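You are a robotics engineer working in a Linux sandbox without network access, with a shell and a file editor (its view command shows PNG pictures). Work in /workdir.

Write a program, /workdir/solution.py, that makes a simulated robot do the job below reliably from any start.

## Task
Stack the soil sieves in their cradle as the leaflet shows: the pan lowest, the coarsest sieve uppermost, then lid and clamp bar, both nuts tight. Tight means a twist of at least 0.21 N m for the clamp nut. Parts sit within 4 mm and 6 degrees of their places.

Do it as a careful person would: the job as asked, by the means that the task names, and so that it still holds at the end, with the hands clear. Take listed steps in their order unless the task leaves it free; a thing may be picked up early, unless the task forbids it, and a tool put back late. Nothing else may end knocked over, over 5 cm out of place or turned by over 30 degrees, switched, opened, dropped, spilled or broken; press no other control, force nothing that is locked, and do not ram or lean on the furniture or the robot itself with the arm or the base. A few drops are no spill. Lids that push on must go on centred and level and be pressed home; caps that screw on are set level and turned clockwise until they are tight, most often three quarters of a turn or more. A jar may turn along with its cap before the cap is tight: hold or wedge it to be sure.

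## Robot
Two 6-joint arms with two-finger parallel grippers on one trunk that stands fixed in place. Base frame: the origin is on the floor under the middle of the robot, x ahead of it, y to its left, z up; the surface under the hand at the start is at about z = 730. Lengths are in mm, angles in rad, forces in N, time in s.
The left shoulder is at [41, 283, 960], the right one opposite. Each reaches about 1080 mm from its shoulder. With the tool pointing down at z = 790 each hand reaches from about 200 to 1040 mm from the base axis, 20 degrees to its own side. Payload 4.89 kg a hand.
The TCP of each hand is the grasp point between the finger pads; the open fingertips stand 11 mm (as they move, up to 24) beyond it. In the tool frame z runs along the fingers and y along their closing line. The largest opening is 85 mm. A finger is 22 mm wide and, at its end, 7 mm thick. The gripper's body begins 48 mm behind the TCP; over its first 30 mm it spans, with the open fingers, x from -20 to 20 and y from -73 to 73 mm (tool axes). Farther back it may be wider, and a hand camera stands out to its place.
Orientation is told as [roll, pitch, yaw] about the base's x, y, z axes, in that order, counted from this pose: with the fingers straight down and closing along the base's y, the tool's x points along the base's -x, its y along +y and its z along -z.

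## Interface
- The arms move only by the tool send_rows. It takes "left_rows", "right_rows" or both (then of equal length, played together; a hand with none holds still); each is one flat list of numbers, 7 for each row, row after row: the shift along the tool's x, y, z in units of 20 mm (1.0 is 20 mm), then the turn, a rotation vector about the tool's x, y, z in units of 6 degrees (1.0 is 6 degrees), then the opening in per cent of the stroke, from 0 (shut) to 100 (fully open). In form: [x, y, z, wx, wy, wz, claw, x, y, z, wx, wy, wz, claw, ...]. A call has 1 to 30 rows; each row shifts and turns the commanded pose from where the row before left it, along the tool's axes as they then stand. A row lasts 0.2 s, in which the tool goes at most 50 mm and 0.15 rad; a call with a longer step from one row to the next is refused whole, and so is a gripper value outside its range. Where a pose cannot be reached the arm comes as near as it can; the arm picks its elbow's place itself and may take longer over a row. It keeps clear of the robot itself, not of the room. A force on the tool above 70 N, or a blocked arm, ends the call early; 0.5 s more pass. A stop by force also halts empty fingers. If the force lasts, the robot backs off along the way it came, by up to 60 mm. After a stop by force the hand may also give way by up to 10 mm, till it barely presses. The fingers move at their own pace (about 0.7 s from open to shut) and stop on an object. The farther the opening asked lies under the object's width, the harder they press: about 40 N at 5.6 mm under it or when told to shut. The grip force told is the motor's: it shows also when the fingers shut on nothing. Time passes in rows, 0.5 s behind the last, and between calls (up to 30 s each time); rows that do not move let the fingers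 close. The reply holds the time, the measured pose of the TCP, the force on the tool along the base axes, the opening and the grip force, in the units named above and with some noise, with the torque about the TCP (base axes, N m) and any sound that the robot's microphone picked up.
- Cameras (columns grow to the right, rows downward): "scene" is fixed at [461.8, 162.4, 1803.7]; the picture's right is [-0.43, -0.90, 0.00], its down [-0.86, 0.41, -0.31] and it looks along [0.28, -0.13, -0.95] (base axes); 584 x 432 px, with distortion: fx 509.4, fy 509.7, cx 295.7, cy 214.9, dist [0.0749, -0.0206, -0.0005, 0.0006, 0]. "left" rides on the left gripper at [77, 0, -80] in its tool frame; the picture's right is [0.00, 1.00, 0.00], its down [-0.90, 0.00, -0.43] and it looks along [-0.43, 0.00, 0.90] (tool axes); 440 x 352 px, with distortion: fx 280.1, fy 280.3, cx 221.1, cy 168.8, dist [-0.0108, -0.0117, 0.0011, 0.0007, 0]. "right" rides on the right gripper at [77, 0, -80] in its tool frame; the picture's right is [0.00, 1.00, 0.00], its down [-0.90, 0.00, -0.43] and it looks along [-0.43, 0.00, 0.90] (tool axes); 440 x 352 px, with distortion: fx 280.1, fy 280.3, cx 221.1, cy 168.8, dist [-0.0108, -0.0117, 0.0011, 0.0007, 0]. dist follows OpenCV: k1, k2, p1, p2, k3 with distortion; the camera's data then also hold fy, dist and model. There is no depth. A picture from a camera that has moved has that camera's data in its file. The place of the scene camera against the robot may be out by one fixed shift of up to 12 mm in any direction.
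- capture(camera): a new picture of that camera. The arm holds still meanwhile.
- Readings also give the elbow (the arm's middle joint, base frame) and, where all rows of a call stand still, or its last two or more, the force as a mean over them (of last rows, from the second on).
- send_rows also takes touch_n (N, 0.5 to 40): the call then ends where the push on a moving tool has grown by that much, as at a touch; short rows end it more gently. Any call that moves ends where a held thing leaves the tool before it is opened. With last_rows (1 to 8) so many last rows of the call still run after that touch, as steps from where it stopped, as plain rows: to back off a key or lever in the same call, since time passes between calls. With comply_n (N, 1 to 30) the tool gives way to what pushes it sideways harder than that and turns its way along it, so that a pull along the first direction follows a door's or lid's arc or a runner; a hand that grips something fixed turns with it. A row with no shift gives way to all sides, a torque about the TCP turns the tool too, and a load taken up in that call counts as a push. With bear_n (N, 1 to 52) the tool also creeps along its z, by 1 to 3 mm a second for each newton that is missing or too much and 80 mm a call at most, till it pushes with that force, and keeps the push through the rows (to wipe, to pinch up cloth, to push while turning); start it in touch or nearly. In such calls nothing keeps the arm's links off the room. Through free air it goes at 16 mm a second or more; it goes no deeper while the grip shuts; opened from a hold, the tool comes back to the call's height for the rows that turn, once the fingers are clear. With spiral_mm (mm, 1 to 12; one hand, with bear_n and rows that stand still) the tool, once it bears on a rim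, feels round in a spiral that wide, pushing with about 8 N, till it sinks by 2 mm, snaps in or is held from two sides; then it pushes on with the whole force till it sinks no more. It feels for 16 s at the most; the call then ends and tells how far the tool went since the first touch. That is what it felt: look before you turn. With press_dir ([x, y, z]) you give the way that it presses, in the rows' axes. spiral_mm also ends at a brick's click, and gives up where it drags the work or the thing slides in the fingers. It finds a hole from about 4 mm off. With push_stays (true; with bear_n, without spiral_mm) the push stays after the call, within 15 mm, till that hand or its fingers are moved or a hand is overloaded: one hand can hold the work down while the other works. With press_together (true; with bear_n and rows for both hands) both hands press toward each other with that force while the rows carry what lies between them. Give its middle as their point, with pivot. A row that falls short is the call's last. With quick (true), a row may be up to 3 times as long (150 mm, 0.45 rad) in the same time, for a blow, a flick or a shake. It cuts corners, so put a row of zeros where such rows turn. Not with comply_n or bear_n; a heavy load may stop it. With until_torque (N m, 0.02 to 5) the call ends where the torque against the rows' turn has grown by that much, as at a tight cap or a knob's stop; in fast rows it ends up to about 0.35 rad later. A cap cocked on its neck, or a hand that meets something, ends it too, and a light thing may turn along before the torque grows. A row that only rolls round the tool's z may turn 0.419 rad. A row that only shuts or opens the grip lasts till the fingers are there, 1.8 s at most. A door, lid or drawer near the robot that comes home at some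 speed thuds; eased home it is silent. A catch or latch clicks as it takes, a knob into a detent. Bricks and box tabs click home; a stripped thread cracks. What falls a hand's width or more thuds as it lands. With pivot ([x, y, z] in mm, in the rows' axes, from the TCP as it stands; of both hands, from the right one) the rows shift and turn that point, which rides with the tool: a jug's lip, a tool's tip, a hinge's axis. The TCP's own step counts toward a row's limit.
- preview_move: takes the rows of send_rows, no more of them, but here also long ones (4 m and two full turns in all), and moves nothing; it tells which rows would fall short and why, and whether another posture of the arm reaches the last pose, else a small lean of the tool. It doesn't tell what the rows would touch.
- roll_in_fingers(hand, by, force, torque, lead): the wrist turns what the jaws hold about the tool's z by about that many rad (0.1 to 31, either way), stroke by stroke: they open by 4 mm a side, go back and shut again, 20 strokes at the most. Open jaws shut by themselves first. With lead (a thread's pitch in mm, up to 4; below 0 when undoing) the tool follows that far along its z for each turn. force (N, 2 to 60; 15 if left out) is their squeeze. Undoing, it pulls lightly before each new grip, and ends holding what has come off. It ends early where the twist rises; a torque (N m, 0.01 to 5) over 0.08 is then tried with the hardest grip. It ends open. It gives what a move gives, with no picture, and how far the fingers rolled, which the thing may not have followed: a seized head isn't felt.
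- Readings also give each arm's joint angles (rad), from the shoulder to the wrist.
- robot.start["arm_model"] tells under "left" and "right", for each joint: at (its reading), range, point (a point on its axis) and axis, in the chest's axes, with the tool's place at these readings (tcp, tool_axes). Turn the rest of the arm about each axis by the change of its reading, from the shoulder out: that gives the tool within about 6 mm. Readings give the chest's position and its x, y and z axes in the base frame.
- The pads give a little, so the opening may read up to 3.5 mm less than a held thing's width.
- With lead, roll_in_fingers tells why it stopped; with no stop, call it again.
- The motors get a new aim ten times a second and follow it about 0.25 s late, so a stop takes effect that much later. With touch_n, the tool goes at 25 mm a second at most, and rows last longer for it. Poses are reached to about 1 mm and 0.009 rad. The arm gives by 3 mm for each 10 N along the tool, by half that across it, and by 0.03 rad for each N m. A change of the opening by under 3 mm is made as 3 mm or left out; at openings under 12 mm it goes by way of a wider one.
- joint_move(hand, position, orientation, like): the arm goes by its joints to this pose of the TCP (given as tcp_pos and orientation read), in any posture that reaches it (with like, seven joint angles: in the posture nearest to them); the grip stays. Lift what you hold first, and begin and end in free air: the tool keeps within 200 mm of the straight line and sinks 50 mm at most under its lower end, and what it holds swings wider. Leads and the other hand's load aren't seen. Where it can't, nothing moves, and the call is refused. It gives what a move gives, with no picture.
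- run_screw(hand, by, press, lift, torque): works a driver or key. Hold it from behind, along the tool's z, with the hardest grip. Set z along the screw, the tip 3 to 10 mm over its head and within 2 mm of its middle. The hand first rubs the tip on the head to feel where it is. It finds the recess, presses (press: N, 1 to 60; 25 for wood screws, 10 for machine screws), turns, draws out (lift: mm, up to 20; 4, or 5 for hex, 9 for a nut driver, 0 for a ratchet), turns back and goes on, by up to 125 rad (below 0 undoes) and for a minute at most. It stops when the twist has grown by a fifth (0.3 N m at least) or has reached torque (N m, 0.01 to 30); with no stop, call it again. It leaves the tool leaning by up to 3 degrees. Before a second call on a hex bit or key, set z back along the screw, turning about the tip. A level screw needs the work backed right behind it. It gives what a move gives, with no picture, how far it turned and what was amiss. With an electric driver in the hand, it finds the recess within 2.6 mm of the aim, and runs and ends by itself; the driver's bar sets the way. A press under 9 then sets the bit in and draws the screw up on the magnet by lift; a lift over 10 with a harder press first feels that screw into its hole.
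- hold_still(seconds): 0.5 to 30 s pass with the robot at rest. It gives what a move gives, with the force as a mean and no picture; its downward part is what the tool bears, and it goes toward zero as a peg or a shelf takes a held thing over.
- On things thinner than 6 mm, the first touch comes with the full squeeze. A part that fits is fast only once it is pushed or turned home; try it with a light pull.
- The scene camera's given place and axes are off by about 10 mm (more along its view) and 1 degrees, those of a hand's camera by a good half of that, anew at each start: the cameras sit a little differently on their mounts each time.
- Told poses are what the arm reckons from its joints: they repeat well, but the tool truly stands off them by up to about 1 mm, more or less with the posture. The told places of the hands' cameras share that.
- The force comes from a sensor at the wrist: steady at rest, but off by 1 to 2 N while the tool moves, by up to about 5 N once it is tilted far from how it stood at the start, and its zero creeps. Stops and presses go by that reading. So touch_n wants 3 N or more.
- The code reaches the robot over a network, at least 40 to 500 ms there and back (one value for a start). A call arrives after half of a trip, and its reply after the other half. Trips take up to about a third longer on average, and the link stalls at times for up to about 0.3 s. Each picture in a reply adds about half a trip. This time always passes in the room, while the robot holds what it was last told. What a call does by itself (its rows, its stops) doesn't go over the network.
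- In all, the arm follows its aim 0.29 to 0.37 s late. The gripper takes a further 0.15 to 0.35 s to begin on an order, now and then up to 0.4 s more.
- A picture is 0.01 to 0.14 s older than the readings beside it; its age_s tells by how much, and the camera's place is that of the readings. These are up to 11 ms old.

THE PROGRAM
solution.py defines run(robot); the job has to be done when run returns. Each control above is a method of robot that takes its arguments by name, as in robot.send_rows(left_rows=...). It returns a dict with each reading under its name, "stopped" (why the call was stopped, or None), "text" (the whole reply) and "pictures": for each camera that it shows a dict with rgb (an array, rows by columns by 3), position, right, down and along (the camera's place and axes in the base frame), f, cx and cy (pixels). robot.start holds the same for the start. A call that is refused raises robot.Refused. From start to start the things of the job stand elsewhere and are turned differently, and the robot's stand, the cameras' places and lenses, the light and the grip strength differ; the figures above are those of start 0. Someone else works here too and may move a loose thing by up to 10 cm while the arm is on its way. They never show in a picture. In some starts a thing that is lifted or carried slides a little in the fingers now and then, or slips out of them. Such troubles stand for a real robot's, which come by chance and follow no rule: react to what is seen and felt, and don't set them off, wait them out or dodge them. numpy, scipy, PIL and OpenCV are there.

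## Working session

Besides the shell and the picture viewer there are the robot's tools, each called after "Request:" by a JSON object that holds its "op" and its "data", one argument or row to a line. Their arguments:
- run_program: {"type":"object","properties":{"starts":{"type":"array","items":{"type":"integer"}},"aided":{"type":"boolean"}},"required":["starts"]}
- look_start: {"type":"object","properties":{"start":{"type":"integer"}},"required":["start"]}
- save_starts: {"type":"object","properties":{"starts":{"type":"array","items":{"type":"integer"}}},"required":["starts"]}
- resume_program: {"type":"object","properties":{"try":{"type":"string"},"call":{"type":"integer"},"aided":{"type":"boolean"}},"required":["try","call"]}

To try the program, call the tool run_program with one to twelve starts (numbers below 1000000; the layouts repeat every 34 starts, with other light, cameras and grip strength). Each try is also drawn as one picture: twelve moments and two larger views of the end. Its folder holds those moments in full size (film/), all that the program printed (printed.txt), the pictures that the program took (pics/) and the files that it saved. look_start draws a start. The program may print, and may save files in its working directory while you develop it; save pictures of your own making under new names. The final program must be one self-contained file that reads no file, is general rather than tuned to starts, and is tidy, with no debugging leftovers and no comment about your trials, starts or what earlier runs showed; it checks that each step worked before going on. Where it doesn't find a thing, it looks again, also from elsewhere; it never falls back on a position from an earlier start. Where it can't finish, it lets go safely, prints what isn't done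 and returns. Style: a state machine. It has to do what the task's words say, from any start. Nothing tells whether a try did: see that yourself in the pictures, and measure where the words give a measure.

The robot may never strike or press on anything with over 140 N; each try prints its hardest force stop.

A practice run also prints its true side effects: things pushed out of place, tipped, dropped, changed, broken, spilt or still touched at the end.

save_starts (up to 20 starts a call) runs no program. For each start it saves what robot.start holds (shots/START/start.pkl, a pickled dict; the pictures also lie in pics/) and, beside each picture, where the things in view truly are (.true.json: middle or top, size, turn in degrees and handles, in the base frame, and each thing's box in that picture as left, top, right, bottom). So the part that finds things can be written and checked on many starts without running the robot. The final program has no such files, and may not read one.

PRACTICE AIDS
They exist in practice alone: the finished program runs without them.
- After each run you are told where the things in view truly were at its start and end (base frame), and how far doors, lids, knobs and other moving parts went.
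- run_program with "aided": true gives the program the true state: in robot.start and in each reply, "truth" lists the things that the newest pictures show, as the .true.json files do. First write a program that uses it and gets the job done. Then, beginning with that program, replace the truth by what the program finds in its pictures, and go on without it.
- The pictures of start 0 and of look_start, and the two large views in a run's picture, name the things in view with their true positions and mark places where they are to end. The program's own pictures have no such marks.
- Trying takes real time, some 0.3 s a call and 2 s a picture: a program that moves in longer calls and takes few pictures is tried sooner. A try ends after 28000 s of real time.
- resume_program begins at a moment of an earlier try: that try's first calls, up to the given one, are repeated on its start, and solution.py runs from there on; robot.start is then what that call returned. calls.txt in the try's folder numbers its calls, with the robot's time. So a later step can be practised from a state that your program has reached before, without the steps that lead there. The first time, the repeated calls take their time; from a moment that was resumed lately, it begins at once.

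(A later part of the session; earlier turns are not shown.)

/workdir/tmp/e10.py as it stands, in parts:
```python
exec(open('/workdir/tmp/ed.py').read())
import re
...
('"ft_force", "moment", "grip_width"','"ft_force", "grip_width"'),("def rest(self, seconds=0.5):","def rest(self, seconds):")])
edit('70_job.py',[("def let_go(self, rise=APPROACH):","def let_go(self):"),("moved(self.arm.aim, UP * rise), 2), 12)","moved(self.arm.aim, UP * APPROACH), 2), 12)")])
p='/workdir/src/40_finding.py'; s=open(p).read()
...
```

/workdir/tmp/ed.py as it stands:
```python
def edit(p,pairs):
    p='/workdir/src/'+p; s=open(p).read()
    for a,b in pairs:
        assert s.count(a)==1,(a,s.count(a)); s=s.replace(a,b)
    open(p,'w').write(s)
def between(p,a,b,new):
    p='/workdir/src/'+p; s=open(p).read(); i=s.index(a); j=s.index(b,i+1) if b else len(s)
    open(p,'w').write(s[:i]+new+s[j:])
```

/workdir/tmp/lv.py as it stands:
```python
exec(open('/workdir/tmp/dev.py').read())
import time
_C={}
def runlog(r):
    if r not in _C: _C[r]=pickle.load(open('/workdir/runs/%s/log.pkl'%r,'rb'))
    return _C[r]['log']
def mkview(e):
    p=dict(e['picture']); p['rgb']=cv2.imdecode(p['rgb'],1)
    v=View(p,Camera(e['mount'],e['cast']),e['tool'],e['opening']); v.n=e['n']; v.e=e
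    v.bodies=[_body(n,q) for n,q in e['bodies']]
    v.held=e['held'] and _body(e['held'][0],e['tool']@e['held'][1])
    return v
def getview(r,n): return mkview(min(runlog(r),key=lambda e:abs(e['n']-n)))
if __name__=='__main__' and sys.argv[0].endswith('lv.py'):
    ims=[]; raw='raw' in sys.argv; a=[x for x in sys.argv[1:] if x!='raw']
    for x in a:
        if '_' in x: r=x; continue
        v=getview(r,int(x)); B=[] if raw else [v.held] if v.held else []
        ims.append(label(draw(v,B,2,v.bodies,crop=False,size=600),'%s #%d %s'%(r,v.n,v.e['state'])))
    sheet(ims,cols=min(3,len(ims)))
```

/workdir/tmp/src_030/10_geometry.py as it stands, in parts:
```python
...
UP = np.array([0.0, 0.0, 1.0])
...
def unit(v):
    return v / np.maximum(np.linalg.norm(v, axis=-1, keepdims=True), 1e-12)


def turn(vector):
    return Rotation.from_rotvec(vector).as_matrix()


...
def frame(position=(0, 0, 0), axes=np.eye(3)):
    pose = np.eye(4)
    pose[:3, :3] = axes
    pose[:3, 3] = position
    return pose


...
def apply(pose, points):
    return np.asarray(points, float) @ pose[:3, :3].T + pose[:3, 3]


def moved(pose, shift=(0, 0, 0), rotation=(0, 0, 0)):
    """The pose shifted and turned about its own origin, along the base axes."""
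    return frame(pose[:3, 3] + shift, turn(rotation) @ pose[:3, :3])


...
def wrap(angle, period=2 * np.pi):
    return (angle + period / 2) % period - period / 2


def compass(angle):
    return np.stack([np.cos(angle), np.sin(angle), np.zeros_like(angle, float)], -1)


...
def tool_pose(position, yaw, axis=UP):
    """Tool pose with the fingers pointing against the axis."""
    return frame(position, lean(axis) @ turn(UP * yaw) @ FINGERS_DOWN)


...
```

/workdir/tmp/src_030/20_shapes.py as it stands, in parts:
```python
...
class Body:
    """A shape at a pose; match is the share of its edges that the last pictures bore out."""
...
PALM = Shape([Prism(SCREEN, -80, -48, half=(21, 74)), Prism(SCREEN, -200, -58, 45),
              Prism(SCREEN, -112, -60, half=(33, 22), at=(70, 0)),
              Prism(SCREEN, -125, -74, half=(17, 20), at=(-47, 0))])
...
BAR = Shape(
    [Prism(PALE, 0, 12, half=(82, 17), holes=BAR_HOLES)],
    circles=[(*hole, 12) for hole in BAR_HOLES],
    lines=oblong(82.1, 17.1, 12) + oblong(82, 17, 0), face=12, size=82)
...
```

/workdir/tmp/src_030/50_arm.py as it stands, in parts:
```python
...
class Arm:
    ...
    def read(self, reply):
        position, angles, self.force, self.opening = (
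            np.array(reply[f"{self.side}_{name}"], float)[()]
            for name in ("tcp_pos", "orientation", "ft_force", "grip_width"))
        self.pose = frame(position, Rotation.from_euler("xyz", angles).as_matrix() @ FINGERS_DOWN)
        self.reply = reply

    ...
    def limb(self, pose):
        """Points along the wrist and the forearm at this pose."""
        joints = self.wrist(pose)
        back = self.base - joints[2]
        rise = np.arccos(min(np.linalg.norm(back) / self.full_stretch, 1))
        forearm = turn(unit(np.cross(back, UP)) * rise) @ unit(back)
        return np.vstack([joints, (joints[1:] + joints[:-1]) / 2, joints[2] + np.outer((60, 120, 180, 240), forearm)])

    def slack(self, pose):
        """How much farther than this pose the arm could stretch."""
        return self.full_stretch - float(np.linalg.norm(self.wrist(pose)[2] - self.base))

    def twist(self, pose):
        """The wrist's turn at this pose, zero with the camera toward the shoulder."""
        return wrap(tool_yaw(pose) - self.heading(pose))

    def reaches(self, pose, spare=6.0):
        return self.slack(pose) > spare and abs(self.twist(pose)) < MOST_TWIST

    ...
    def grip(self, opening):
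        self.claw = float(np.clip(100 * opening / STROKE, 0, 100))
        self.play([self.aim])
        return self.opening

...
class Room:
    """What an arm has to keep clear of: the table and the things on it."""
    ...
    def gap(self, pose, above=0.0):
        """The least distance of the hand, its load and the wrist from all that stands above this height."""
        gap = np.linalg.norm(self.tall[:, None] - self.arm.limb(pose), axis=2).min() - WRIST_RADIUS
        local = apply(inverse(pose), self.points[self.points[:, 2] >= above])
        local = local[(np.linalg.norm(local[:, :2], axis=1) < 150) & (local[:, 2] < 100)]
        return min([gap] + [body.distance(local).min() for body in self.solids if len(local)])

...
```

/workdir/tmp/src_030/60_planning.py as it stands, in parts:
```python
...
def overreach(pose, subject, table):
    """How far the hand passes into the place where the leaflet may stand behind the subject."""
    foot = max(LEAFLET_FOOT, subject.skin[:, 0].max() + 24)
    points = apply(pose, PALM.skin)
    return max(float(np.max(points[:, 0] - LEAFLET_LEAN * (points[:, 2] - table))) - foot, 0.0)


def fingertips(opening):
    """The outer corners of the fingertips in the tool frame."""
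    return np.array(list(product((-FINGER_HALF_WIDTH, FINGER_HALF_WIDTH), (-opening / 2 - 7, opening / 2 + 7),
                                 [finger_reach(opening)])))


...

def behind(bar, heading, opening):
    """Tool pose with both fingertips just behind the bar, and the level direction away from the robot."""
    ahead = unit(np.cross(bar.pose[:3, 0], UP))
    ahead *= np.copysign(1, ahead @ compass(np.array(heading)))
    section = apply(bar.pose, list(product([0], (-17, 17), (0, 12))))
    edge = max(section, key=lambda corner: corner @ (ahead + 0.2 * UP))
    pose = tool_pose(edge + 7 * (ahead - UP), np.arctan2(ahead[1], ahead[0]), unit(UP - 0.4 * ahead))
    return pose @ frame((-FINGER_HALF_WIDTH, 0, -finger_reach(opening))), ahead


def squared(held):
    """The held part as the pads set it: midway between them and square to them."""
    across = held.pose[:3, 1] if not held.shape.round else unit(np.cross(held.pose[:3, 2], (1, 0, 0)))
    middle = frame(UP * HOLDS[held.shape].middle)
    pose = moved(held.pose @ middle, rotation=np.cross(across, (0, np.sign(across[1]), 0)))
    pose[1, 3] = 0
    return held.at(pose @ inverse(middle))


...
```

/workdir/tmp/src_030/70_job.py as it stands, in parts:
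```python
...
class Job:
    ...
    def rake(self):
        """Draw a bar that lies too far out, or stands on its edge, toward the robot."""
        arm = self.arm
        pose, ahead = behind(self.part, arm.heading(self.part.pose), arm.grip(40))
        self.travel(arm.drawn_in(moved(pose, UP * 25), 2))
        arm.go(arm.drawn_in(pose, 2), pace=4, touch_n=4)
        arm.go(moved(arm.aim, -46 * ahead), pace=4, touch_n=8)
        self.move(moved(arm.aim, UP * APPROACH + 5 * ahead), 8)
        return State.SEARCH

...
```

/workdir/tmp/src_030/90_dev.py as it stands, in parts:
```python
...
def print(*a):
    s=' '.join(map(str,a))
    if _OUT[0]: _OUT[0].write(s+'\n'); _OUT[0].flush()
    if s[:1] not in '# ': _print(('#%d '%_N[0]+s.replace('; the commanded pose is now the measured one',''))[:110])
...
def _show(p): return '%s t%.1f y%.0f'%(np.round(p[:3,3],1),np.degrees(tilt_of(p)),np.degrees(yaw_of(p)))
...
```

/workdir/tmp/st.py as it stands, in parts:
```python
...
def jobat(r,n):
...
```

```bash
cd /workdir && cat src/10_geometry.py src/90_dev.py tmp/c29.py tmp/95_exp_bar.py tmp/mk.sh tmp/st.py; ls runs | tail -30
```

```text
"""Stack the soil sieves in their cradle and clamp them down.

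The job is run by a state machine (class Job).  Things are found in the hand
cameras' pictures and measured by fitting their outlines; every grip and every
set-down is checked by feel and by eye before the next step begins.
Lengths are in mm, angles in rad, forces in N; poses are 4 x 4 matrices.
"""
from collections import Counter
from dataclasses import dataclass, field
from enum import Enum, auto
from functools import cached_property, lru_cache
from itertools import product

import cv2
import numpy as np
from scipy.spatial.transform import Rotation

# ---------------------------------------------------------------- geometry

UP = np.array([0.0, 0.0, 1.0])
FINGERS_DOWN = np.diag([-1.0, 1.0, -1.0])


def unit(v):
    return v / np.maximum(np.linalg.norm(v, axis=-1, keepdims=True), 1e-12)


def turn(vector):
    return Rotation.from_rotvec(vector).as_matrix()


def turn_between(a, b):
    """Rotation vector that takes the axes a to the axes b, in their common frame."""
    return Rotation.from_matrix(b[:3, :3] @ a[:3, :3].T).as_rotvec()


def frame(position=(0, 0, 0), axes=np.eye(3)):
    pose = np.eye(4)
    pose[:3, :3] = axes
    pose[:3, 3] = position
    return pose


def inverse(pose):
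    return frame(-pose[:3, :3].T @ pose[:3, 3], pose[:3, :3].T)


def apply(pose, points):
    return np.asarray(points, float) @ pose[:3, :3].T + pose[:3, 3]


def moved(pose, shift=(0, 0, 0), rotation=(0, 0, 0)):
    """The pose shifted and turned about its own origin, along the base axes."""
    return frame(pose[:3, 3] + shift, turn(rotation) @ pose[:3, :3])


def lean(axis):
    """The shortest turn that takes the vertical to this axis."""
    side = np.cross(UP, axis)
    return turn(unit(side) * np.arctan2(np.linalg.norm(side), axis[2]))


def tilt_of(pose):
    return float(np.arccos(np.clip(pose[2, 2], -1, 1)))


def yaw_of(pose):
    level = lean(pose[:3, 2]).T @ pose[:3, :3]
    return float(np.arctan2(level[1, 0], level[0, 0]))


def wrap(angle, period=2 * np.pi):
    return (angle + period / 2) % period - period / 2


def compass(angle):
    return np.stack([np.cos(angle), np.sin(angle), np.zeros_like(angle, float)], -1)


def apart(a, b):
    """Level distance between two poses."""
    return float(np.linalg.norm(a[:2, 3] - b[:2, 3]))


def tool_pose(position, yaw, axis=UP):
    """Tool pose with the fingers pointing against the axis."""
    return frame(position, lean(axis) @ turn(UP * yaw) @ FINGERS_DOWN)


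def backed(pose, distance):
    """The tool pose drawn back along the fingers."""
    return pose @ frame(UP * -distance)


def tool_yaw(pose):
    return yaw_of(pose @ frame(axes=FINGERS_DOWN))


import pickle as _pk, time as _tm, zlib as _zl, base64 as _b64
np.set_printoptions(precision=1,suppress=True,linewidth=200)
_print=print; _OUT=[None]
def print(*a):
    s=' '.join(map(str,a))
    if _OUT[0]: _OUT[0].write(s+'\n'); _OUT[0].flush()
    if s[:1] not in '# ': _print(('#%d '%_N[0]+s.replace('; the commanded pose is now the measured one',''))[:110])
_LOG=[]; _N=[0]; _J=[None]; _TR={}
def _show(p): return '%s t%.1f y%.0f'%(np.round(p[:3,3],1),np.degrees(tilt_of(p)),np.degrees(yaw_of(p)))
_F=frame(axes=FINGERS_DOWN)
_nm=lambda b:b.name+'^'*(b.shape in UPRIGHT)
_body=lambda n,p,m=0:Body(UPTURNED[shape_of(n[:-1])] if n[-1]=='^' else shape_of(n),p,n.rstrip('^'),m)
class _Proxy:
    def __init__(s,r): s.r=r; s.start=r.start; s.Refused=r.Refused
    def __getattr__(s,k):
        f=getattr(s.r,k)
        def g(**kw):
            _N[0]+=1; r=f(**kw)
            if r.get('stopped') and k!='capture':
                j=_J[0]; sd=kw.get('hand') or ('left' if 'left_rows' in kw else 'right' if 'right_rows' in kw else j.arm.side)
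                print('      ! #%d %s F%s w%.1f: %s'%(_N[0],np.array(r[sd+'_tcp_pos']),np.array(r[sd+'_ft_force']),r[sd+'_grip_width'],r['stopped'][:110].replace('the force on the tool changed by as much as was asked','touch').split('; the comm')[0]))
            if k=='roll_in_fingers': print('      roll',r['fingers rolled'],r['strokes'],r[kw['hand']+'_tcp_pos'],r[kw['hand']+'_moment'])
            snd=[l for l in r.get('text','').split('\n') if 'sound' in l or 'heard' in l]
            if snd: print('      ~',snd)
            if k=='capture': _TR['pic']=r['pictures'][kw['camera']]; _TR['truth']=r.get('truth')
            return r
        return g
_look=Arm.look
def _look2(a):
    v=_look(a); p=dict(_TR['pic']); p['rgb']=cv2.imencode('.png',np.asarray(p['rgb'],np.uint8))[1]
    _LOG.append(dict(n=_N[0],side=a.side,picture=p,tool=a.pose,opening=a.opening,mount=a.camera.mount,cast=a.camera.cast,truth=_TR['truth'],state=_TR.get('state'),bodies=[(_nm(b),b.pose.copy()) for b in _J[0].bodies()],held=_J[0].held and (_nm(_J[0].held),_J[0].held.pose)))
    v.n=_N[0]; return v
Arm.look=_look2
def _state(j):
    B=lambda b:b and (_nm(b),b.pose,b.match)
    return dict(cams=[(a.camera.mount,a.camera.cast,a.claw,a.aim) for a in j.arms],arm=j.arms.index(j.arm),table=j.table,cradle=B(j.cradle),stack=list(map(B,j.stack)),loose=list(map(B,j.loose)),part=j.loose.index(j.part) if j.part in j.loose else B(j.part),held=B(j.held),laid=B(j.laid),seat=j.seat,goal=j.goal,extent=j.extent,ground=j.ground and j.ground.width.astype(np.uint8))
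_ST={}
def _wrap(name):
    f=getattr(Job,name)
    def g(j):
        _TR['state']=name; n=_N[0]; _ST[n]=(name,_pk.dumps(_state(j))); t=_tm.process_time()
        r=f(j); x=''
        if name in('calibrate','check','draw_cradle'): x='cradle %s m%.2f'%(_show(j.cradle.pose),j.cradle.match)
        if name=='calibrate': x+=' mounts %s %s'%(j.arms[0].camera.mount[:3,3],j.arms[1].camera.mount[:3,3])
        if name in('take_stock','search'): x=' '.join('%s(%d,%d)%.2f'%(b.name[:3],*b.face[:2],b.match) for b in j.loose)
        if name in('grasp','line_up','turn_over') and j.held: x='held %s m%.2f w%.1f'%(_show(_F@j.held.pose),j.held.match,j.arm.opening)
        if name=='carry' and j.goal is not None: x='goal %s twist %.0f slack %.0f'%(_show(j.goal@_F),np.degrees(j.arm.twist(j.goal)),j.arm.slack(j.goal))
        if name=='choose' and j.part: x='======== '+j.part.name
        print('#%d t%.0f c%.0f %s %s -> %s %s'%(n,j.arm.reply['clock'],_tm.process_time()-t,j.arm.side[0],name,r.name,x)); return r
    setattr(Job,name,g)
for _s in State:
    if _s is not State.END: _wrap(_s.name.lower())
def _spy(owner,name,fmt):
    f=getattr(owner,name) if owner else globals()[name]
    def g(*a,**k):
        r=f(*a,**k); s=fmt(r,*a)
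        if s: print('      '+s)
        return r
    if owner: setattr(owner,name,g)
    else: globals()[name]=g
_spy(Job,'confirmed',lambda r,j,p,vs,*a:'seen %s: %s'%(p.name,r and '%s m%.2f (%d views)%s'%(_show(r.pose),r.match,len(vs),' UPTURNED'*(r.shape in UPRIGHT)) or 'NO %s'%[v.n for v in vs]))
_spy(Job,'feel_down',lambda r,j,g,b:'height %.1f off %s F%s'%(r,(j.arm.pose-g)[:2,3],j.arm.force))
_spy(Arm,'feel_in',lambda r,a,g,w:'feel_in %s off %s w%.1f F%s'%(r,(a.pose-g)[:3,3],a.opening,a.force))
_spy(Job,'plan_tow',lambda r,j:'tow %s'%(r and (r[0].side,*r[1:]),))
_spy(None,'choose_grip',lambda r,room,p,*a:'grip none' if r is None else 'grip %s rel tilt %.0f twist %.0f slack %.0f gap %.0f'%(_show(r@_F),np.degrees(tilt_of(inverse(p.pose)@r@_F)),np.degrees(room.arm.twist(r)),room.arm.slack(r),room.gap(r)))
_spy(None,'fit',lambda r,b,vs,fr,*a:fr[0] in(1.5,1) and 'base %s shift %s m%.2f'%(b.name,(r.pose-b.pose)[:3,3],r.match))
_spy(Job,'look_for',lambda r,j,n,*a:'look_for %s: %s'%(n,r and '%s m%.2f%s'%(_show(r.pose),r.match,' UPTURNED'*(r.shape in UPRIGHT))))
_spy(Job,'foot_of_climb',lambda r,j:'climb at %s'%r[:3,3])
RESUME=None
def run(robot):
    px=_Proxy(robot); _OUT[0]=open('log.txt','w')
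    if RESUME: _N[0],nm,d,px.start=_pk.loads(_zl.decompress(_b64.b64decode(RESUME)))
    j=_J[0]=Job(px); first=State.SURVEY
    if RESUME:
        d=_pk.loads(d); first=State[nm.upper()]; now=px.hold_still(seconds=0.5)
        for a in j.arms: a.read(now)
        B=lambda b:b and _body(*b)
        for a,c in zip(j.arms,d['cams']): a.camera.mount,a.camera.cast,a.claw,a.aim=c
        j.arm=j.arms[d['arm']]; j.table=d['table']; j.cradle=B(d['cradle']); j.stack=list(map(B,d['stack'])); j.loose=list(map(B,d['loose']))
        j.part=j.loose[d['part']] if isinstance(d['part'],int) else B(d['part']); j.held=B(d['held']); j.laid=B(d['laid']); j.seat,j.goal,j.extent=d['seat'],d['goal'],d['extent']
        if d['ground'] is not None: j.ground=Ground.__new__(Ground); j.ground.width=d['ground'].astype(float)
        Job.survey,keep=(lambda s:(setattr(Job,'survey',keep),first)[1]),Job.survey
    try: j.run()
    finally: _pk.dump(dict(log=_LOG,states=_ST,start=px.start),open('log.pkl','wb'))
exec(open('/workdir/tmp/st.py').read())
np.set_printoptions(precision=1,suppress=True,linewidth=200)
j,nm=jobat('030_start1041',452); arm=j.arm; print(nm,arm.side,arm.hand_length,arm.full_stretch,arm.base)
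pose,ahead=behind(j.part,arm.heading(j.part.pose),40); print('rake slack',arm.slack(pose),pose[:3,3])
tip=apply(pose,(FINGER_HALF_WIDTH,0,finger_reach(40)))
for sl in (22,26,30,34,38,42,50):
  for spin in (0,np.pi):
    s=np.radians(sl); p=tool_pose(tip,np.arctan2(ahead[1],ahead[0])+spin,UP*np.cos(s)-ahead*np.sin(s))@frame((-FINGER_HALF_WIDTH*np.cos(spin),0,-finger_reach(40)))
    print(sl,round(spin),'slack %.0f %.0f palm %.0f over %.0f limb %.0f'%(arm.slack(p),arm.slack(moved(p,UP*25)),apply(p,PALM.skin)[:,2].min()-730,overreach(p,j.part,730),arm.limb(p)[:,2].min()-730))
for name in ('pan','red sieve','lid','nut'):
    o=[]
    for x in range(1000,1161,20):
        b=Body(shape_of(name),frame((x,400,730)),name); g=choose_grip(Room(arm,730,[j.cradle],HOLDS[b.shape].opening),b,APPROACH)
        o.append('-' if g is None else '%d/%d'%(np.degrees(np.arccos(-g[2,2])),np.degrees(arm.twist(g))))
    print(name,o)
for yaw in range(0,91,15):
    o=[]
    for x in range(1000,1161,20):
        b=Body(BAR,frame((x,400,730),turn(UP*np.radians(yaw))),'bar'); g=choose_grip(Room(arm,730,[j.cradle],52),b,APPROACH)
        o.append('-' if g is None else '%d/%d'%(np.degrees(np.arccos(-g[2,2])),np.degrees(arm.twist(g))))
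    print('bar',yaw,o)

Job.next_part=lambda j:next((b for b in j.loose if b.name=='bar'),None)
Job.handy=lambda *a:True
_k=[0]
def _carry(j):
    _k[0]+=1
    return State.SET_ASIDE if _k[0]<2 else State.FINISH
Job.carry=_carry
#!/bin/bash
# mk.sh [final] | [run_dir call]
cd /workdir
if [ "$1" == final ]; then cat src/[1-7]*.py > solution.py; else cat src/*.py > solution.py; fi
if [ -n "$2" ]; then python3 - "$1" "$2" <<'P'
import sys,pickle,zlib,base64
n=int(sys.argv[2]); L=pickle.load(open('runs/%s/log.pkl'%sys.argv[1],'rb')); nm,d=L['states'][n]
st=dict(L['start']); st['pictures']={k:{'position':list(v['position'])} for k,v in st['pictures'].items()}; st.pop('truth',None)
open('solution.py','a').write('\nRESUME=%r\n'%base64.b64encode(zlib.compress(pickle.dumps((n,nm,d,st)))).decode()); print('resume at',n,nm)
P
fi
python3 -c "exec(open('solution.py').read())"
exec(open('/workdir/tmp/lv.py').read().split("if __name__")[0])
class FakeRobot:
    class Refused(Exception): pass
    def __init__(s,start): s.start=start
def jobat(r,n):
    runlog(r); L=_C[r]; nm,d=L['states'][n]; d=pickle.loads(d)
    j=Job(FakeRobot(L['start'])); B=lambda b:b and _body(*b)
    for a,c in zip(j.arms,d['cams']): a.camera.mount,a.camera.cast,a.claw,a.aim=c; a.pose=a.aim
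    j.arm=j.arms[d['arm']]; j.table=d['table']; j.cradle=B(d['cradle']); j.stack=list(map(B,d['stack'])); j.loose=list(map(B,d['loose']))
    j.part=j.loose[d['part']] if isinstance(d['part'],int) else B(d['part']); j.held=B(d['held']); j.laid=B(d['laid']); j.seat,j.goal,j.extent=d['seat'],d['goal'],d['extent']
    if d['ground'] is not None: j.ground=Ground.__new__(Ground); j.ground.width=d['ground'].astype(float)
    if j.held: j.arm.opening=HOLDS[j.held.shape].width
    return j,nm
027_start44
027_start46
027_start51
027_start53
028_start35
028_start37
028_start40
028_start46
029_start35
029_start37
029_start46
029_start47
029_start48
029_start49
029_start50
029_start52
029_start55
029_start57
030_start1022
030_start1029
030_start1038
030_start1039
030_start1041
030_start1043
030_start34
030_start38
030_start42
030_start45
030_start54
030_start56
```

```bash
cd /workdir && cat > tmp/e11.py <<'E'
exec(open('/workdir/tmp/ed.py').read())
between('60_planning.py','def behind(','def squared(','''def behind(arm, bar, opening):
    """Tool pose with the fingertips just behind the bar, and the level direction away from the robot.

    The tool leans as far as the arm's reach asks for; leaning far, it has its camera on the upper side.
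    """
    heading = arm.heading(bar.pose)
    ahead = unit(np.cross(bar.pose[:3, 0], UP))
    ahead *= np.copysign(1, ahead @ compass(np.array(heading)))
    yaw = np.arctan2(ahead[1], ahead[0])
    section = apply(bar.pose, list(product([0], (-17, 17), (0, 12))))
    edge = max(section, key=lambda corner: corner @ (ahead + 0.2 * UP))
    for slope in (0.4, 0.58, 0.8, 1.0, 1.2):
        axis = UP - slope * ahead
        pose = tool_pose(np.zeros(3), yaw - np.copysign(2.6, wrap(yaw - heading)) * (slope > 0.6), unit(axis))
        tips = apply(pose, fingertips(opening))
        pose = moved(pose, edge + 4 * ahead - 7 * axis - tips[tips[:, 2] < tips[:, 2].min() + 1].mean(axis=0))
        if arm.reaches(pose, 0):
            break
    return pose, ahead


''')
edit('70_job.py',[("behind(self.part, arm.heading(self.part.pose), arm.grip(40))","behind(arm, self.part, arm.grip(40))")])
E
cat tmp/ed.py; python3 tmp/e11.py; grep -n "def behind" -A26 src/60_planning.py; tmp/mk.sh; cat > tmp/c30.py <<'E'
exec(open('/workdir/tmp/st.py').read())
np.set_printoptions(precision=1,suppress=True,linewidth=200)
j,nm=jobat('030_start1041',452); arm=j.arm; print(nm,arm.side,_show(j.part.pose))
for x in range(980,1130,10):
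  for yaw in (60,90,110):
    b=Body(BAR,frame((x,317,730),turn(UP*np.radians(yaw))),'bar')
    p,ahead=behind(arm,b,40)
    print(x,yaw,'lean %.0f twist %.0f slack %.0f %.0f palm %.0f over %.0f limb %.0f gap %.1f'%(np.degrees(np.arccos(-p[2,2])),np.degrees(arm.twist(p)),arm.slack(p),arm.slack(moved(p,UP*25)),apply(p,PALM.skin)[:,2].min()-730,overreach(p,b,730),arm.limb(p)[:,2].min()-730, Room(arm,730,[b],40).gap(p)))
E
python3 tmp/c30.py; grep -n "WORKTOP" src/*.py; grep -E "RAKE|rake|search" runs/030_start1041/log.txt | head
```

```text
def edit(p,pairs):
    p='/workdir/src/'+p; s=open(p).read()
    for a,b in pairs:
        assert s.count(a)==1,(a,s.count(a)); s=s.replace(a,b)
    open(p,'w').write(s)
def between(p,a,b,new):
    p='/workdir/src/'+p; s=open(p).read(); i=s.index(a); j=s.index(b,i+1) if b else len(s)
    open(p,'w').write(s[:i]+new+s[j:])
95:def behind(arm, bar, opening):
96-    """Tool pose with the fingertips just behind the bar, and the level direction away from the robot.
97-
98-    The tool leans as far as the arm's reach asks for; leaning far, it has its camera on the upper side.
99-    """
100-    heading = arm.heading(bar.pose)
101-    ahead = unit(np.cross(bar.pose[:3, 0], UP))
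102-    ahead *= np.copysign(1, ahead @ compass(np.array(heading)))
103-    yaw = np.arctan2(ahead[1], ahead[0])
104-    section = apply(bar.pose, list(product([0], (-17, 17), (0, 12))))
105-    edge = max(section, key=lambda corner: corner @ (ahead + 0.2 * UP))
106-    for slope in (0.4, 0.58, 0.8, 1.0, 1.2):
107-        axis = UP - slope * ahead
108-        pose = tool_pose(np.zeros(3), yaw - np.copysign(2.6, wrap(yaw - heading)) * (slope > 0.6), unit(axis))
109-        tips = apply(pose, fingertips(opening))
110-        pose = moved(pose, edge + 4 * ahead - 7 * axis - tips[tips[:, 2] < tips[:, 2].min() + 1].mean(axis=0))
111-        if arm.reaches(pose, 0):
112-            break
113-    return pose, ahead
114-
115-
116-def squared(held):
117-    """The held part as the pads set it: midway between them and square to them."""
118-    across = held.pose[:3, 1] if not held.shape.round else unit(np.cross(held.pose[:3, 2], (1, 0, 0)))
119-    middle = frame(UP * HOLDS[held.shape].middle)
120-    pose = moved(held.pose @ middle, rotation=np.cross(across, (0, np.sign(across[1]), 0)))
121-    pose[1, 3] = 0
src/40_finding.py:6:WORKTOP = ((520.0, 1090.0), (-720.0, 720.0))
src/40_finding.py:60:    def __init__(self, view, height, area=WORKTOP):
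src/40_finding.py:122:def identify(views, foot, names, known, area=WORKTOP):
src/40_finding.py:246:        grid = level_grid(*(np.arange(*span, self.CELL) for span in WORKTOP), table)
src/40_finding.py:259:        cells = np.round((points[:, :2] - np.array(WORKTOP)[:, 0]) / self.CELL).astype(int) + 1
src/70_job.py:227:            found = self.follow_cradle(self.overview) or self.spot_cradle(self.overview, WORKTOP)
src/70_job.py:229:        return State.CALIBRATE if self.spot_cradle(self.overview, WORKTOP) else State.SURVEY
src/70_job.py:261:            found = self.look_for(self.missing()[0], views, WORKTOP)
#430 t714 c0 l grasp -> RAKE 
#430 t727 c0 l rake -> SEARCH 
#436 t738 c9 l search -> CHOOSE nut(959,-388)0.94 nut(957,-484)0.89 bar(1094,316)0.85
#452 t754 c0 l grasp -> RAKE 
#452 t767 c0 l rake -> SEARCH 
#458 t778 c9 l search -> CHOOSE nut(959,-388)0.94 nut(957,-484)0.89 bar(1095,316)0.83
#474 t794 c0 l grasp -> RAKE 
#474 t807 c0 l rake -> SEARCH 
#481 t819 c8 l search -> CHOOSE nut(959,-388)0.94 nut(957,-484)0.89 bar(1095,316)0.81
#498 t834 c0 l grasp -> RAKE Traceback (most recent call last):
  File "/workdir/tmp/c30.py", line 3, in <module>
    j,nm=jobat('030_start1041',452); arm=j.arm; print(nm,arm.side,_show(j.part.pose))
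                                                                  ^^^^^
NameError: name '_show' is not defined. Did you mean: 'show'?
```

```bash
cd /workdir && sed -i 's/,_show(j.part.pose)//' tmp/c30.py && python3 tmp/c30.py; cat src/40_finding.py; python3 tmp/lv.py raw 030_start1041 439 441 444
```

```text
rake left
980 60 lean 22 twist -34 slack 55 55 palm 48 over 0 limb 224 gap 2.2
980 90 lean 22 twist -2 slack 59 59 palm 48 over 0 limb 218 gap 2.2
980 110 lean 22 twist 19 slack 53 53 palm 48 over 0 limb 220 gap 2.2
990 60 lean 22 twist -34 slack 45 45 palm 48 over 0 limb 224 gap 2.2
990 90 lean 22 twist -2 slack 49 49 palm 48 over 0 limb 218 gap 2.2
990 110 lean 22 twist 19 slack 43 43 palm 48 over 0 limb 220 gap 2.2
1000 60 lean 22 twist -34 slack 35 35 palm 48 over 0 limb 224 gap 2.2
1000 90 lean 22 twist -2 slack 39 39 palm 48 over 0 limb 218 gap 2.2
1000 110 lean 22 twist 19 slack 33 33 palm 48 over 0 limb 220 gap 2.2
1010 60 lean 22 twist -34 slack 25 25 palm 48 over 0 limb 224 gap 2.2
1010 90 lean 22 twist -2 slack 29 29 palm 48 over 0 limb 218 gap 2.2
1010 110 lean 22 twist 19 slack 23 22 palm 48 over 0 limb 220 gap 2.2
1020 60 lean 22 twist -34 slack 15 15 palm 48 over 0 limb 224 gap 2.2
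1020 90 lean 22 twist -2 slack 19 19 palm 48 over 0 limb 218 gap 2.2
1020 110 lean 22 twist 19 slack 13 12 palm 48 over 0 limb 220 gap 2.2
1030 60 lean 22 twist -34 slack 5 5 palm 48 over 0 limb 224 gap 2.2
1030 90 lean 22 twist -2 slack 8 8 palm 48 over 0 limb 218 gap 2.2
1030 110 lean 22 twist 19 slack 3 2 palm 48 over 0 limb 220 gap 2.2
1040 60 lean 30 twist -35 slack 21 21 palm 31 over 0 limb 197 gap 2.0
1040 90 lean 30 twist -2 slack 25 26 palm 31 over 0 limb 190 gap 2.0
1040 110 lean 30 twist 20 slack 16 17 palm 31 over 0 limb 192 gap 2.0
1050 60 lean 30 twist -35 slack 10 11 palm 31 over 0 limb 197 gap 2.0
1050 90 lean 30 twist -2 slack 15 16 palm 31 over 0 limb 190 gap 2.0
1050 110 lean 30 twist 20 slack 6 7 palm 31 over 0 limb 192 gap 2.0
1060 60 lean 30 twist -35 slack 0 1 palm 31 over 0 limb 197 gap 2.0
1060 90 lean 30 twist -2 slack 5 6 palm 31 over 0 limb 190 gap 2.0
1060 110 lean 45 twist -127 slack 8 10 palm 32 over 0 limb 141 gap 0.4
1070 60 lean 45 twist 111 slack 6 8 palm 32 over 0 limb 147 gap 0.4
1070 90 lean 39 twist 146 slack 9 11 palm 40 over 0 limb 164 gap 0.7
1070 110 lean 50 twist -126 slack 3 6 palm 25 over 0 limb 118 gap 0.2
1080 60 lean 50 twist 111 slack 2 5 palm 25 over 0 limb 124 gap 0.2
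1080 90 lean 45 twist 146 slack 12 14 palm 32 over 0 limb 138 gap 0.4
1080 110 lean 50 twist -126 slack -7 -4 palm 25 over 0 limb 118 gap 0.2
1090 60 lean 50 twist 111 slack -8 -5 palm 25 over 0 limb 124 gap 0.2
1090 90 lean 45 twist 146 slack 2 4 palm 32 over 0 limb 138 gap 0.4
1090 110 lean 50 twist -126 slack -17 -14 palm 25 over 0 limb 118 gap 0.2
1100 60 lean 50 twist 111 slack -18 -15 palm 25 over 0 limb 124 gap 0.2
1100 90 lean 50 twist 146 slack -1 2 palm 25 over 0 limb 116 gap 0.2
1100 110 lean 50 twist -126 slack -26 -23 palm 25 over 0 limb 118 gap 0.2
1110 60 lean 50 twist 111 slack -28 -25 palm 25 over 0 limb 124 gap 0.2
1110 90 lean 50 twist 146 slack -11 -8 palm 25 over 0 limb 116 gap 0.2
1110 110 lean 50 twist -126 slack -36 -33 palm 25 over 0 limb 118 gap 0.2
1120 60 lean 50 twist 111 slack -38 -35 palm 25 over 0 limb 124 gap 0.2
1120 90 lean 50 twist 146 slack -21 -18 palm 25 over 0 limb 116 gap 0.2
1120 110 lean 50 twist -126 slack -46 -43 palm 25 over 0 limb 118 gap 0.2


# ----------------------------------------------------------------- finding

TABLE = 730.0
WORKTOP = ((520.0, 1090.0), (-720.0, 720.0))
TABLE_TINT = np.array([1.07, 1.005, 0.92])
LEAST_MATCH, LEAST_HELD_MATCH = 0.45, 0.33


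def level_grid(xs, ys, height):
    return np.stack(np.meshgrid(xs, ys, [height], indexing="ij"), -1)[:, :, 0]


def colour_cast(views, table):
    """A camera's cast, from the bare table: the warmer of the light surfaces that it sees."""
    grid = level_grid(np.arange(640, 1000, 8.0), np.arange(-560, 560, 8.0), table)
    colours = np.vstack([view.sample(view.project(grid))[view.shows(view.project(grid))] for view in views])
    colours = colours[(colours.mean(axis=1) > 70) & (colours.max(axis=1) < 250)]
    warmth = colours[:, 0] / (colours[:, 2] + 1)
    low, high = np.percentile(warmth, [55, 85])
    return np.median(colours[(warmth >= low) & (warmth <= high)], axis=0) / TABLE_TINT


def tone(body, views, stuff, others=()):
    """Lightness (the table's is 1), saturation and hue in degrees of the body's surfaces of that stuff."""
    steps = np.linspace(-1, 1, 41) * body.shape.size
    points = apply(body.pose, level_grid(steps, steps, 0.7 * body.shape.face).reshape(-1, 3))
    colours = [np.ones((1, 3))]
    for view in views:
        rays, pixels = unit(points - view.eye), view.project(points)
        depth, met = first_hit([body], view.eye, rays)
        free = (first_hit([*others, *view.screens], view.eye, rays)[0] > depth) & view.shows(pixels)
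        colours.append(view.sample(pixels[None])[0][free & np.isin(met, stuff)] / view.camera.cast)
    colour = np.median(np.vstack(colours), axis=0)
    a, b = CHROMA @ colour / colour.mean()
    return colour.mean(), np.hypot(a, b), np.degrees(np.arctan2(b, a))


def name_of(body, views, others=()):
    """The name of the thing that has this shape and these colours; None if there is none."""
    shape = UPRIGHT.get(body.shape, body.shape)
    stuff = {SIEVE: [PAINT], NUT: [DARK, DIM], PAN: [SHADE]}.get(shape, [PALE])
    light, saturation, hue = tone(body, views, stuff, others)
    if shape is SIEVE:
        name = min(HUES, key=lambda name: abs(wrap(HUES[name] - hue, 360)))
        return name if saturation > 0.2 and abs(wrap(HUES[name] - hue, 360)) < 30 else None
    if shape is NUT:
        side = tone(body, views, [DARK], others)[0]     # its top may gleam
        return "nut" if min(light, side) < 0.55 and saturation < 0.2 else None
    name = {CRADLE: "cradle", PAN: "pan", LID: "lid", BAR: "bar"}[shape]
    return name if light > 0.3 and saturation < 0.2 else None


class Plan:
    """A view redrawn as from straight above, as a field of edge directions."""

    CELL = 2.0

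    def __init__(self, view, height, area=WORKTOP):
        self.view, self.height = view, height
        grid = level_grid(*(np.arange(*span, self.CELL) for span in area), height)
        pixels = view.project(grid)
        inside = view.shows(pixels, 2) & (np.linalg.norm(grid - view.eye, axis=2) < 1.6 * (view.eye[2] - height))
        window = np.ix_(*(shown | (shown.sum() < 4) for shown in (inside.any(axis=1), inside.any(axis=0))))
        self.grid = grid[window]
        picture = cv2.GaussianBlur(view.sample(pixels[window]), (0, 0), 0.5)
        gx, gy = (g / (picture.mean(axis=2, keepdims=True) + 30) for g in np.gradient(picture, axis=(0, 1)))
        edges = np.stack([np.sum(gx * gx - gy * gy, axis=2), np.sum(2 * gx * gy, axis=2)]) * inside[window]
        self.edges = (edges / (np.hypot(*edges) + 0.04 ** 2)).astype(np.float32)

    def spot(self, shape, foot, count=5, least=0.2):
        """Upright poses, standing at about this height, where the shape's top face fits the edges best."""
        eye = self.view.eye
        scale = (eye[2] - self.height) / (eye[2] - foot - shape.face)
        top = shape.on_top
        half = int(shape.size * scale / self.CELL) + 8
        yaws = np.arange(1 if shape.round else 30) * np.pi / 30
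        answers = []
        for yaw in yaws:
            cells = np.round(shape.points[top] @ turn(UP * yaw).T * scale / self.CELL).astype(int) + half
            along = 2 * (np.arctan2(shape.tangents[top, 1], shape.tangents[top, 0]) + yaw)
            answer = 0
            for edges, part in zip(self.edges, (-np.cos(along), -np.sin(along))):
                kernel = np.zeros((2 * half + 1, 2 * half + 1), np.float32)
                np.add.at(kernel, (cells[:, 0], cells[:, 1]), part / len(part))
                answer = answer + cv2.filter2D(edges, -1, cv2.GaussianBlur(kernel, (0, 0), 0.8),
                                               borderType=cv2.BORDER_CONSTANT)
            answers.append(answer)
        best = np.max(answers, axis=0)
        peaks = np.argwhere((best >= cv2.dilate(best, np.ones((13, 13)))) & (best > least))
        peaks = sorted(map(tuple, peaks), key=lambda cell: -best[cell])[:count]
        return [frame(eye + (self.grid[cell] - eye) / scale - UP * shape.face,
                      turn(UP * yaws[np.argmax([answer[cell] for answer in answers])])) for cell in peaks]


def sightings(views, foot, shapes, area, others=()):
    """Named bodies of these shapes that single views suggest, the likeliest first."""
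    found = []
    for view in views:
        plan = Plan(view, foot + 18, area)
        for shape in shapes:
            slant = 1e-3 if shape is CRADLE else 0.15
            for pose in plan.spot(shape, foot):
                body = fit(Body(shape, pose), [view], (8, 8, 3, slant, slant, 0.05), others, (5, 3, 2))
                body.name = name_of(body, [view], others)
                found += [body] if body.name else []
    return sorted(found, key=lambda body: -body.match)


def around(place, reach):
    return [(c - reach, c + reach) for c in place[:2]]


def overlap(a, b):
    """Whether two bodies claim the same place."""
    hulls = [cv2.convexHull(body.skin[:, :2].astype(np.float32)) for body in (a, b)]
    common = cv2.intersectConvexConvex(*hulls)[0]
    return common > 0.3 * min(map(cv2.contourArea, hulls))


def identify(views, foot, names, known, area=WORKTOP):
    """Those of the named parts that the views show standing at about this height."""
    wanted, found = Counter(names), []
    for rank in ([SIEVE], [UPTURNED[SIEVE]], [BAR, PAN, LID], [NUT]):
        shapes = [shape for shape in rank if UPRIGHT.get(shape, shape) in map(shape_of, +wanted)]
        candidates = []
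        for body in sightings(views, foot, shapes, area, known) if shapes else ():
            if wanted[body.name] and not any(overlap(body, b) for b in known + found):
                if not any(b.name == body.name and apart(b.pose, body.pose) < 20 for b in candidates):
                    candidates.append(body)
        guesses = []
        for body in candidates[:14]:
            showing = [view for view in views if view.shows(view.project(body.face), 12)]
            if showing:
                body = measure(body, showing, known + found, 6)
                lies = abs(body.skin[:, 2].min() - foot) < 14
                if body.match > LEAST_MATCH and lies and name_of(body, showing, known + found) == body.name:
                    guesses.append((body.match - 0.1 * (len(showing) == 1), body))
        for _, body in sorted(guesses, key=lambda guess: -guess[0]):
            if wanted[body.name] and not any(overlap(body, b) for b in known + found):
                wanted[body.name] -= 1
                found.append(body)
    return found


def calibrate(cradle, views):
    """Fit the cradle and the mount of the camera that took these views; return the cradle."""
    camera, guesses = views[0].camera, []
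    before = camera.mount
    for shift in [np.zeros(3), *(12 * np.eye(3)), *(-12 * np.eye(3))]:
        camera.mount = moved(before, shift)
        for view in views:
            view.sway = np.eye(4)
        body = fit(cradle, views, (10, 10, 6, 1e-3, 1e-3, 0.05), reaches=(16, 12, 9, 6, 4, 3, 2, 2), calibrate=True)
        guesses.append((body, camera.mount))
        if min(rate(body, [view]) for view in views) > 0.72:
            break
    body, camera.mount = max(guesses, key=lambda guess: guess[0].match)
    height = TABLE if abs(body.pose[2, 3] - TABLE) < 4 else body.pose[2, 3]
    level = frame((*body.pose[:2, 3], height), turn(UP * yaw_of(body.pose)))
    return fit(body.at(level), views, (5, 5, 0.01, 1e-5, 1e-5, 0.05), calibrate=True)


def measure(body, views, others=(), reach=12):
    """The body fitted to the views, from whichever of several slants fits best."""
    shape = body.shape
    if shape is CRADLE:
        return fit(body, views, (8, 8, 1e-3, 1e-5, 1e-5, 0.05), others, (reach, 8, 6, 4, 3, 2, 2))
    freedom = (8, 8, 8, 0.2, 0.2, 0.1)
    middle = frame(UP * 0.75 * shape.face)
    slants = [np.zeros(3), *(compass(np.arange(6) * np.pi / 3) * (0.6 if shape in (NUT, UPTURNED[LID]) else 0.22))]
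    if shape is BAR:
        slants = [body.pose[:3, :2] @ tip for tip in product((0, -0.35, 0.35, -1.57, 1.57), (0, -0.1, 0.1))]
    guesses = [fit(body.at(moved(body.pose @ middle, rotation=slant) @ inverse(middle)), views, freedom, others,
                   (reach, 0.7 * reach, 5, 3, 2)) for slant in slants]
    best = max(guesses, key=lambda guess: guess.match)
    guesses = [fit(best.at(best.pose @ frame(UP * rise)), views, freedom, others, (3, 2, 2)) for rise in (0, -2.5, 2.5)]
    return max(guesses, key=lambda guess: guess.match)


def reckon(part, views, others=()):
    """The part measured whichever way up it lies: as it is taken to, the other way up, or on its rim."""
    guesses = [measure(part, views, others)]
    if part.shape in TWINS:
        upright = UPRIGHT.get(part.shape, part.shape)

        def posed(shape, slant):
            return Body(shape, frame(guesses[0].middle, turn(slant)) @ frame(UP * -shape.height / 2), part.name)

        standing = [fit(posed(upright, slant), views, (8, 8, 12, 0.3, 0.3, 0.3), others, (12, 8, 5, 3))
                    for slant in np.pi / 2 * compass(np.arange(8) * np.pi / 4)]
        starts = [max(standing, key=lambda body: evidence(body, views, others)), posed(TWINS[part.shape], np.zeros(3))]
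        starts += [posed(part.shape, np.zeros(3))] * (tilt_of(guesses[0].pose) > 0.7)
        guesses += [measure(start, views, others) for start in starts]
    best = max(guesses, key=lambda body: evidence(body, views, others) * (1.15 if body is guesses[0] else 1))
    headlong = tilt_of(best.pose) > (np.pi - 1.9 if best.shape in UPRIGHT else 1.9)
    return best.turned_over() if headlong and best.shape in TWINS else best


def find_fallen(views, name, known, levels):
    """The named part, however it lies in one of these areas, each with its height; None if it is not seen."""
    shape, found = shape_of(name), []
    for foot, area in levels:
        seeds = []
        for body in sightings(views, foot, {shape, TWINS.get(shape, shape)}, area, known):
            if body.name == name and all(apart(body.pose, seed.pose) > 20 for seed in seeds):
                seeds.append(body)
        for body in seeds[:6]:
            showing = [view for view in views if view.shows(view.project(body.face), 12)]
            if showing:
                body = reckon(body, showing, known)
                leans = distance_from(known, body.skin).min() < 4
                rests = -14 < body.skin[:, 2].min() - foot < (40 if leans else 14)
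                free = np.mean(distance_from(known, apply(body.pose, body.shape.points[body.shape.on_top])) > 2) > 0.6
                if rests and free and body.match > LEAST_MATCH and name_of(body, showing, known) == name:
                    found.append(body)
    return max(found, key=lambda body: evidence(body, views, known), default=None)


def measure_held(part, view, tool, others):
    """The part fitted as it sits in the fingers.

    Most likely it has only sagged between the pads; but it may have slid anywhere over them, and swung.
    One picture tells little of depth, so such a slide counts only where it fits clearly better.
    """
    level = unit(np.cross(UP, tool[:3, 1]))
    axes = np.column_stack([level, tool[:3, 1], np.cross(level, tool[:3, 1])])
    pinch = tool @ frame(UP * (finger_reach(view.opening) - 6))
    slides = [pinch @ frame((x, 0, z), turn((0, swing, 0))) @ inverse(pinch)
              for swing in (0, -0.15, 0.15, -0.35, 0.35) for x, z in ((0, 0), (0, 5), (0, -5), (6, 0), (-6, 0))]
    sags = [frame(-depth * UP) for depth in (0, 3, 6)]
    slid, sagged = (max((fit(part.at(change @ part.pose), [view], freedom, others, (7, 5, 3, 2, 2), axes=axes)
                         for change in changes), key=lambda body: body.match)
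                    for changes, freedom in ((slides, (3, 0.4, 3, 0.003, 0.08, 0.01)),
                                             (sags, (0.12, 0.3, 3, 0.003, 0.004, 0.01))))
    return slid if slid.match > sagged.match + 0.17 else sagged


class Ground:
    """Where the views show bare table, as against boards, things and the floor beyond its edges."""

    CELL = 4.0

    def __init__(self, views, table, cradle):
        grid = level_grid(*(np.arange(*span, self.CELL) for span in WORKTOP), table)
        bare = (cradle.distance(grid.reshape(-1, 3) + 6 * UP) < 8).reshape(grid.shape[:2])
        for view in views:
            pixels = view.project(grid)
            colours = cv2.blur(view.sample(pixels), (2, 2)) / view.camera.cast
            light = colours.mean(axis=2) + 1e-3
            tint = np.linalg.norm(colours / light[..., None] - TABLE_TINT, axis=2)
            bare |= view.shows(pixels) & (light > 0.5) & (tint < 0.065)
        bare = cv2.morphologyEx(bare.astype(np.uint8), cv2.MORPH_CLOSE, np.ones((5, 5)))
        self.width = self.CELL * cv2.distanceTransform(np.pad(bare, 1), cv2.DIST_L2, 3)

    def room(self, points):
        """How far the bare table reaches round each point."""
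        cells = np.round((points[:, :2] - np.array(WORKTOP)[:, 0]) / self.CELL).astype(int) + 1
        return self.width[tuple(np.clip(cells, 0, np.array(self.width.shape) - 1).T)]
```

View /workdir/tmp/a.png

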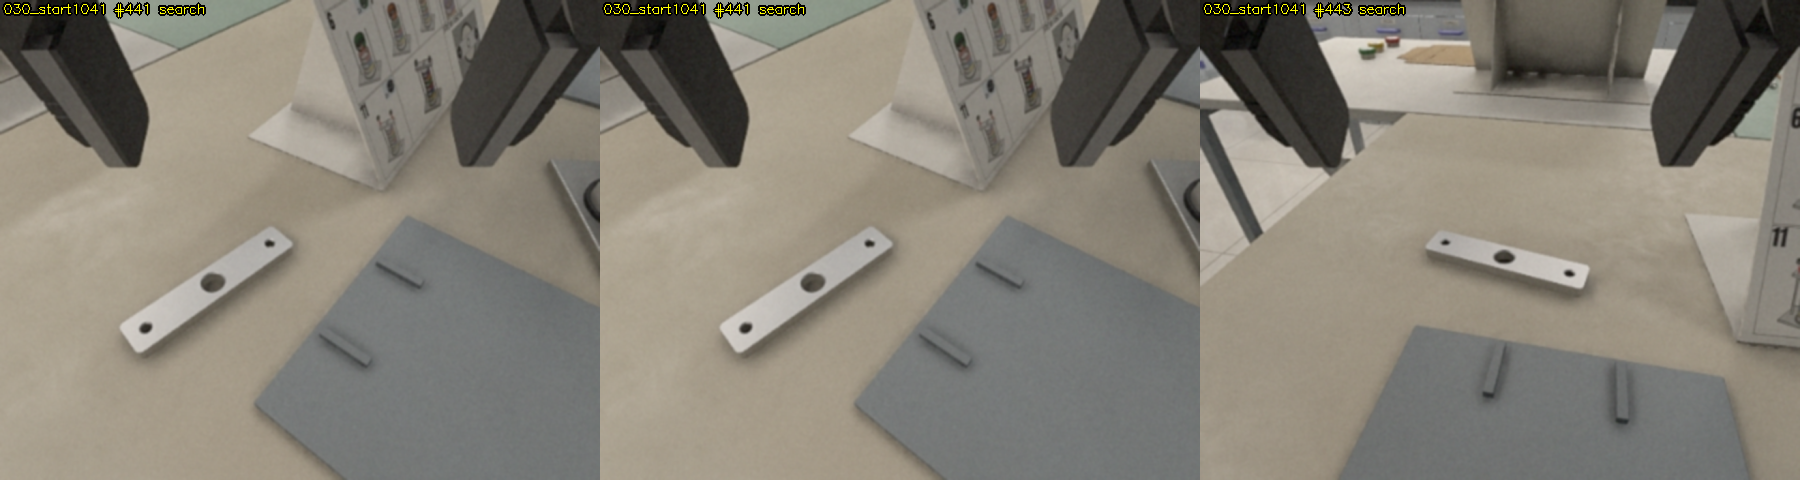

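```bash
cd /workdir && grep -n "======== bar" runs/030_start1041/log.txt | head -2; awk '/======== bar/{f=1} f' runs/030_start1041/log.txt | head -30; sed -n 418,440p runs/030_start1041/calls.txt | cut -c1-200
```

```text
134:#423 t702 c0 l choose -> INSPECT ======== bar
142:#446 t738 c0 l choose -> INSPECT ======== bar
#423 t702 c0 l choose -> INSPECT ======== bar
      seen bar: [1004.8  301.7  740.7] t22.0 y66 m0.81 (2 views)
#423 t714 c1 l inspect -> GRASP 
      grip none
#430 t714 c0 l grasp -> RAKE 
#430 t727 c0 l rake -> SEARCH 
      look_for bar: [1094.9  316.7  730.4] t0.1 y81 m0.85
#436 t738 c9 l search -> CHOOSE nut(959,-388)0.94 nut(957,-484)0.89 bar(1094,316)0.85
#446 t738 c0 l choose -> INSPECT ======== bar
      seen bar: [1095.4  316.7  729.9] t0.2 y81 m0.76 (2 views)
#446 t754 c1 l inspect -> GRASP 
      grip none
#452 t754 c0 l grasp -> RAKE 
#452 t767 c0 l rake -> SEARCH 
      look_for bar: [1095.3  316.7  730. ] t0.2 y81 m0.83
#458 t778 c9 l search -> CHOOSE nut(959,-388)0.94 nut(957,-484)0.89 bar(1095,316)0.83
#468 t778 c0 l choose -> INSPECT ======== bar
      seen bar: [1095.4  316.5  730.1] t0.3 y81 m0.75 (2 views)
#468 t794 c1 l inspect -> GRASP 
      grip none
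#474 t794 c0 l grasp -> RAKE 
#474 t807 c0 l rake -> SEARCH 
      look_for bar: [1095.4  316.5  730.1] t0.2 y81 m0.81
#481 t819 c8 l search -> CHOOSE nut(959,-388)0.94 nut(957,-484)0.89 bar(1095,316)0.81
#491 t819 c0 l choose -> INSPECT ======== bar
      seen bar: [1095.8  316.5  729.7] t0.4 y81 m0.76 (2 views)
#491 t834 c1 l inspect -> GRASP 
      grip none
#498 t834 c0 l grasp -> RAKE 
#498 t847 c0 l rake -> SEARCH 
418 696.6 s send_rows
419 697.6 s send_rows
420 697.6 s capture
421 700.5 s send_rows
422 701.5 s send_rows
423 701.5 s capture
424 707.1 s send_rows
425 708.0 s send_rows
426 708.1 s capture
427 709.1 s send_rows
428 713.2 s send_rows
429 714.2 s send_rows
430 714.2 s capture
431 716.8 s send_rows
432 718.9 s send_rows
433 719.8 s send_rows
434 722.0 s send_rows
435 725.1 s send_rows
436 726.9 s send_rows
437 728.5 s send_rows
438 729.4 s send_rows
439 731.2 s send_rows
440 732.1 s send_rows
```

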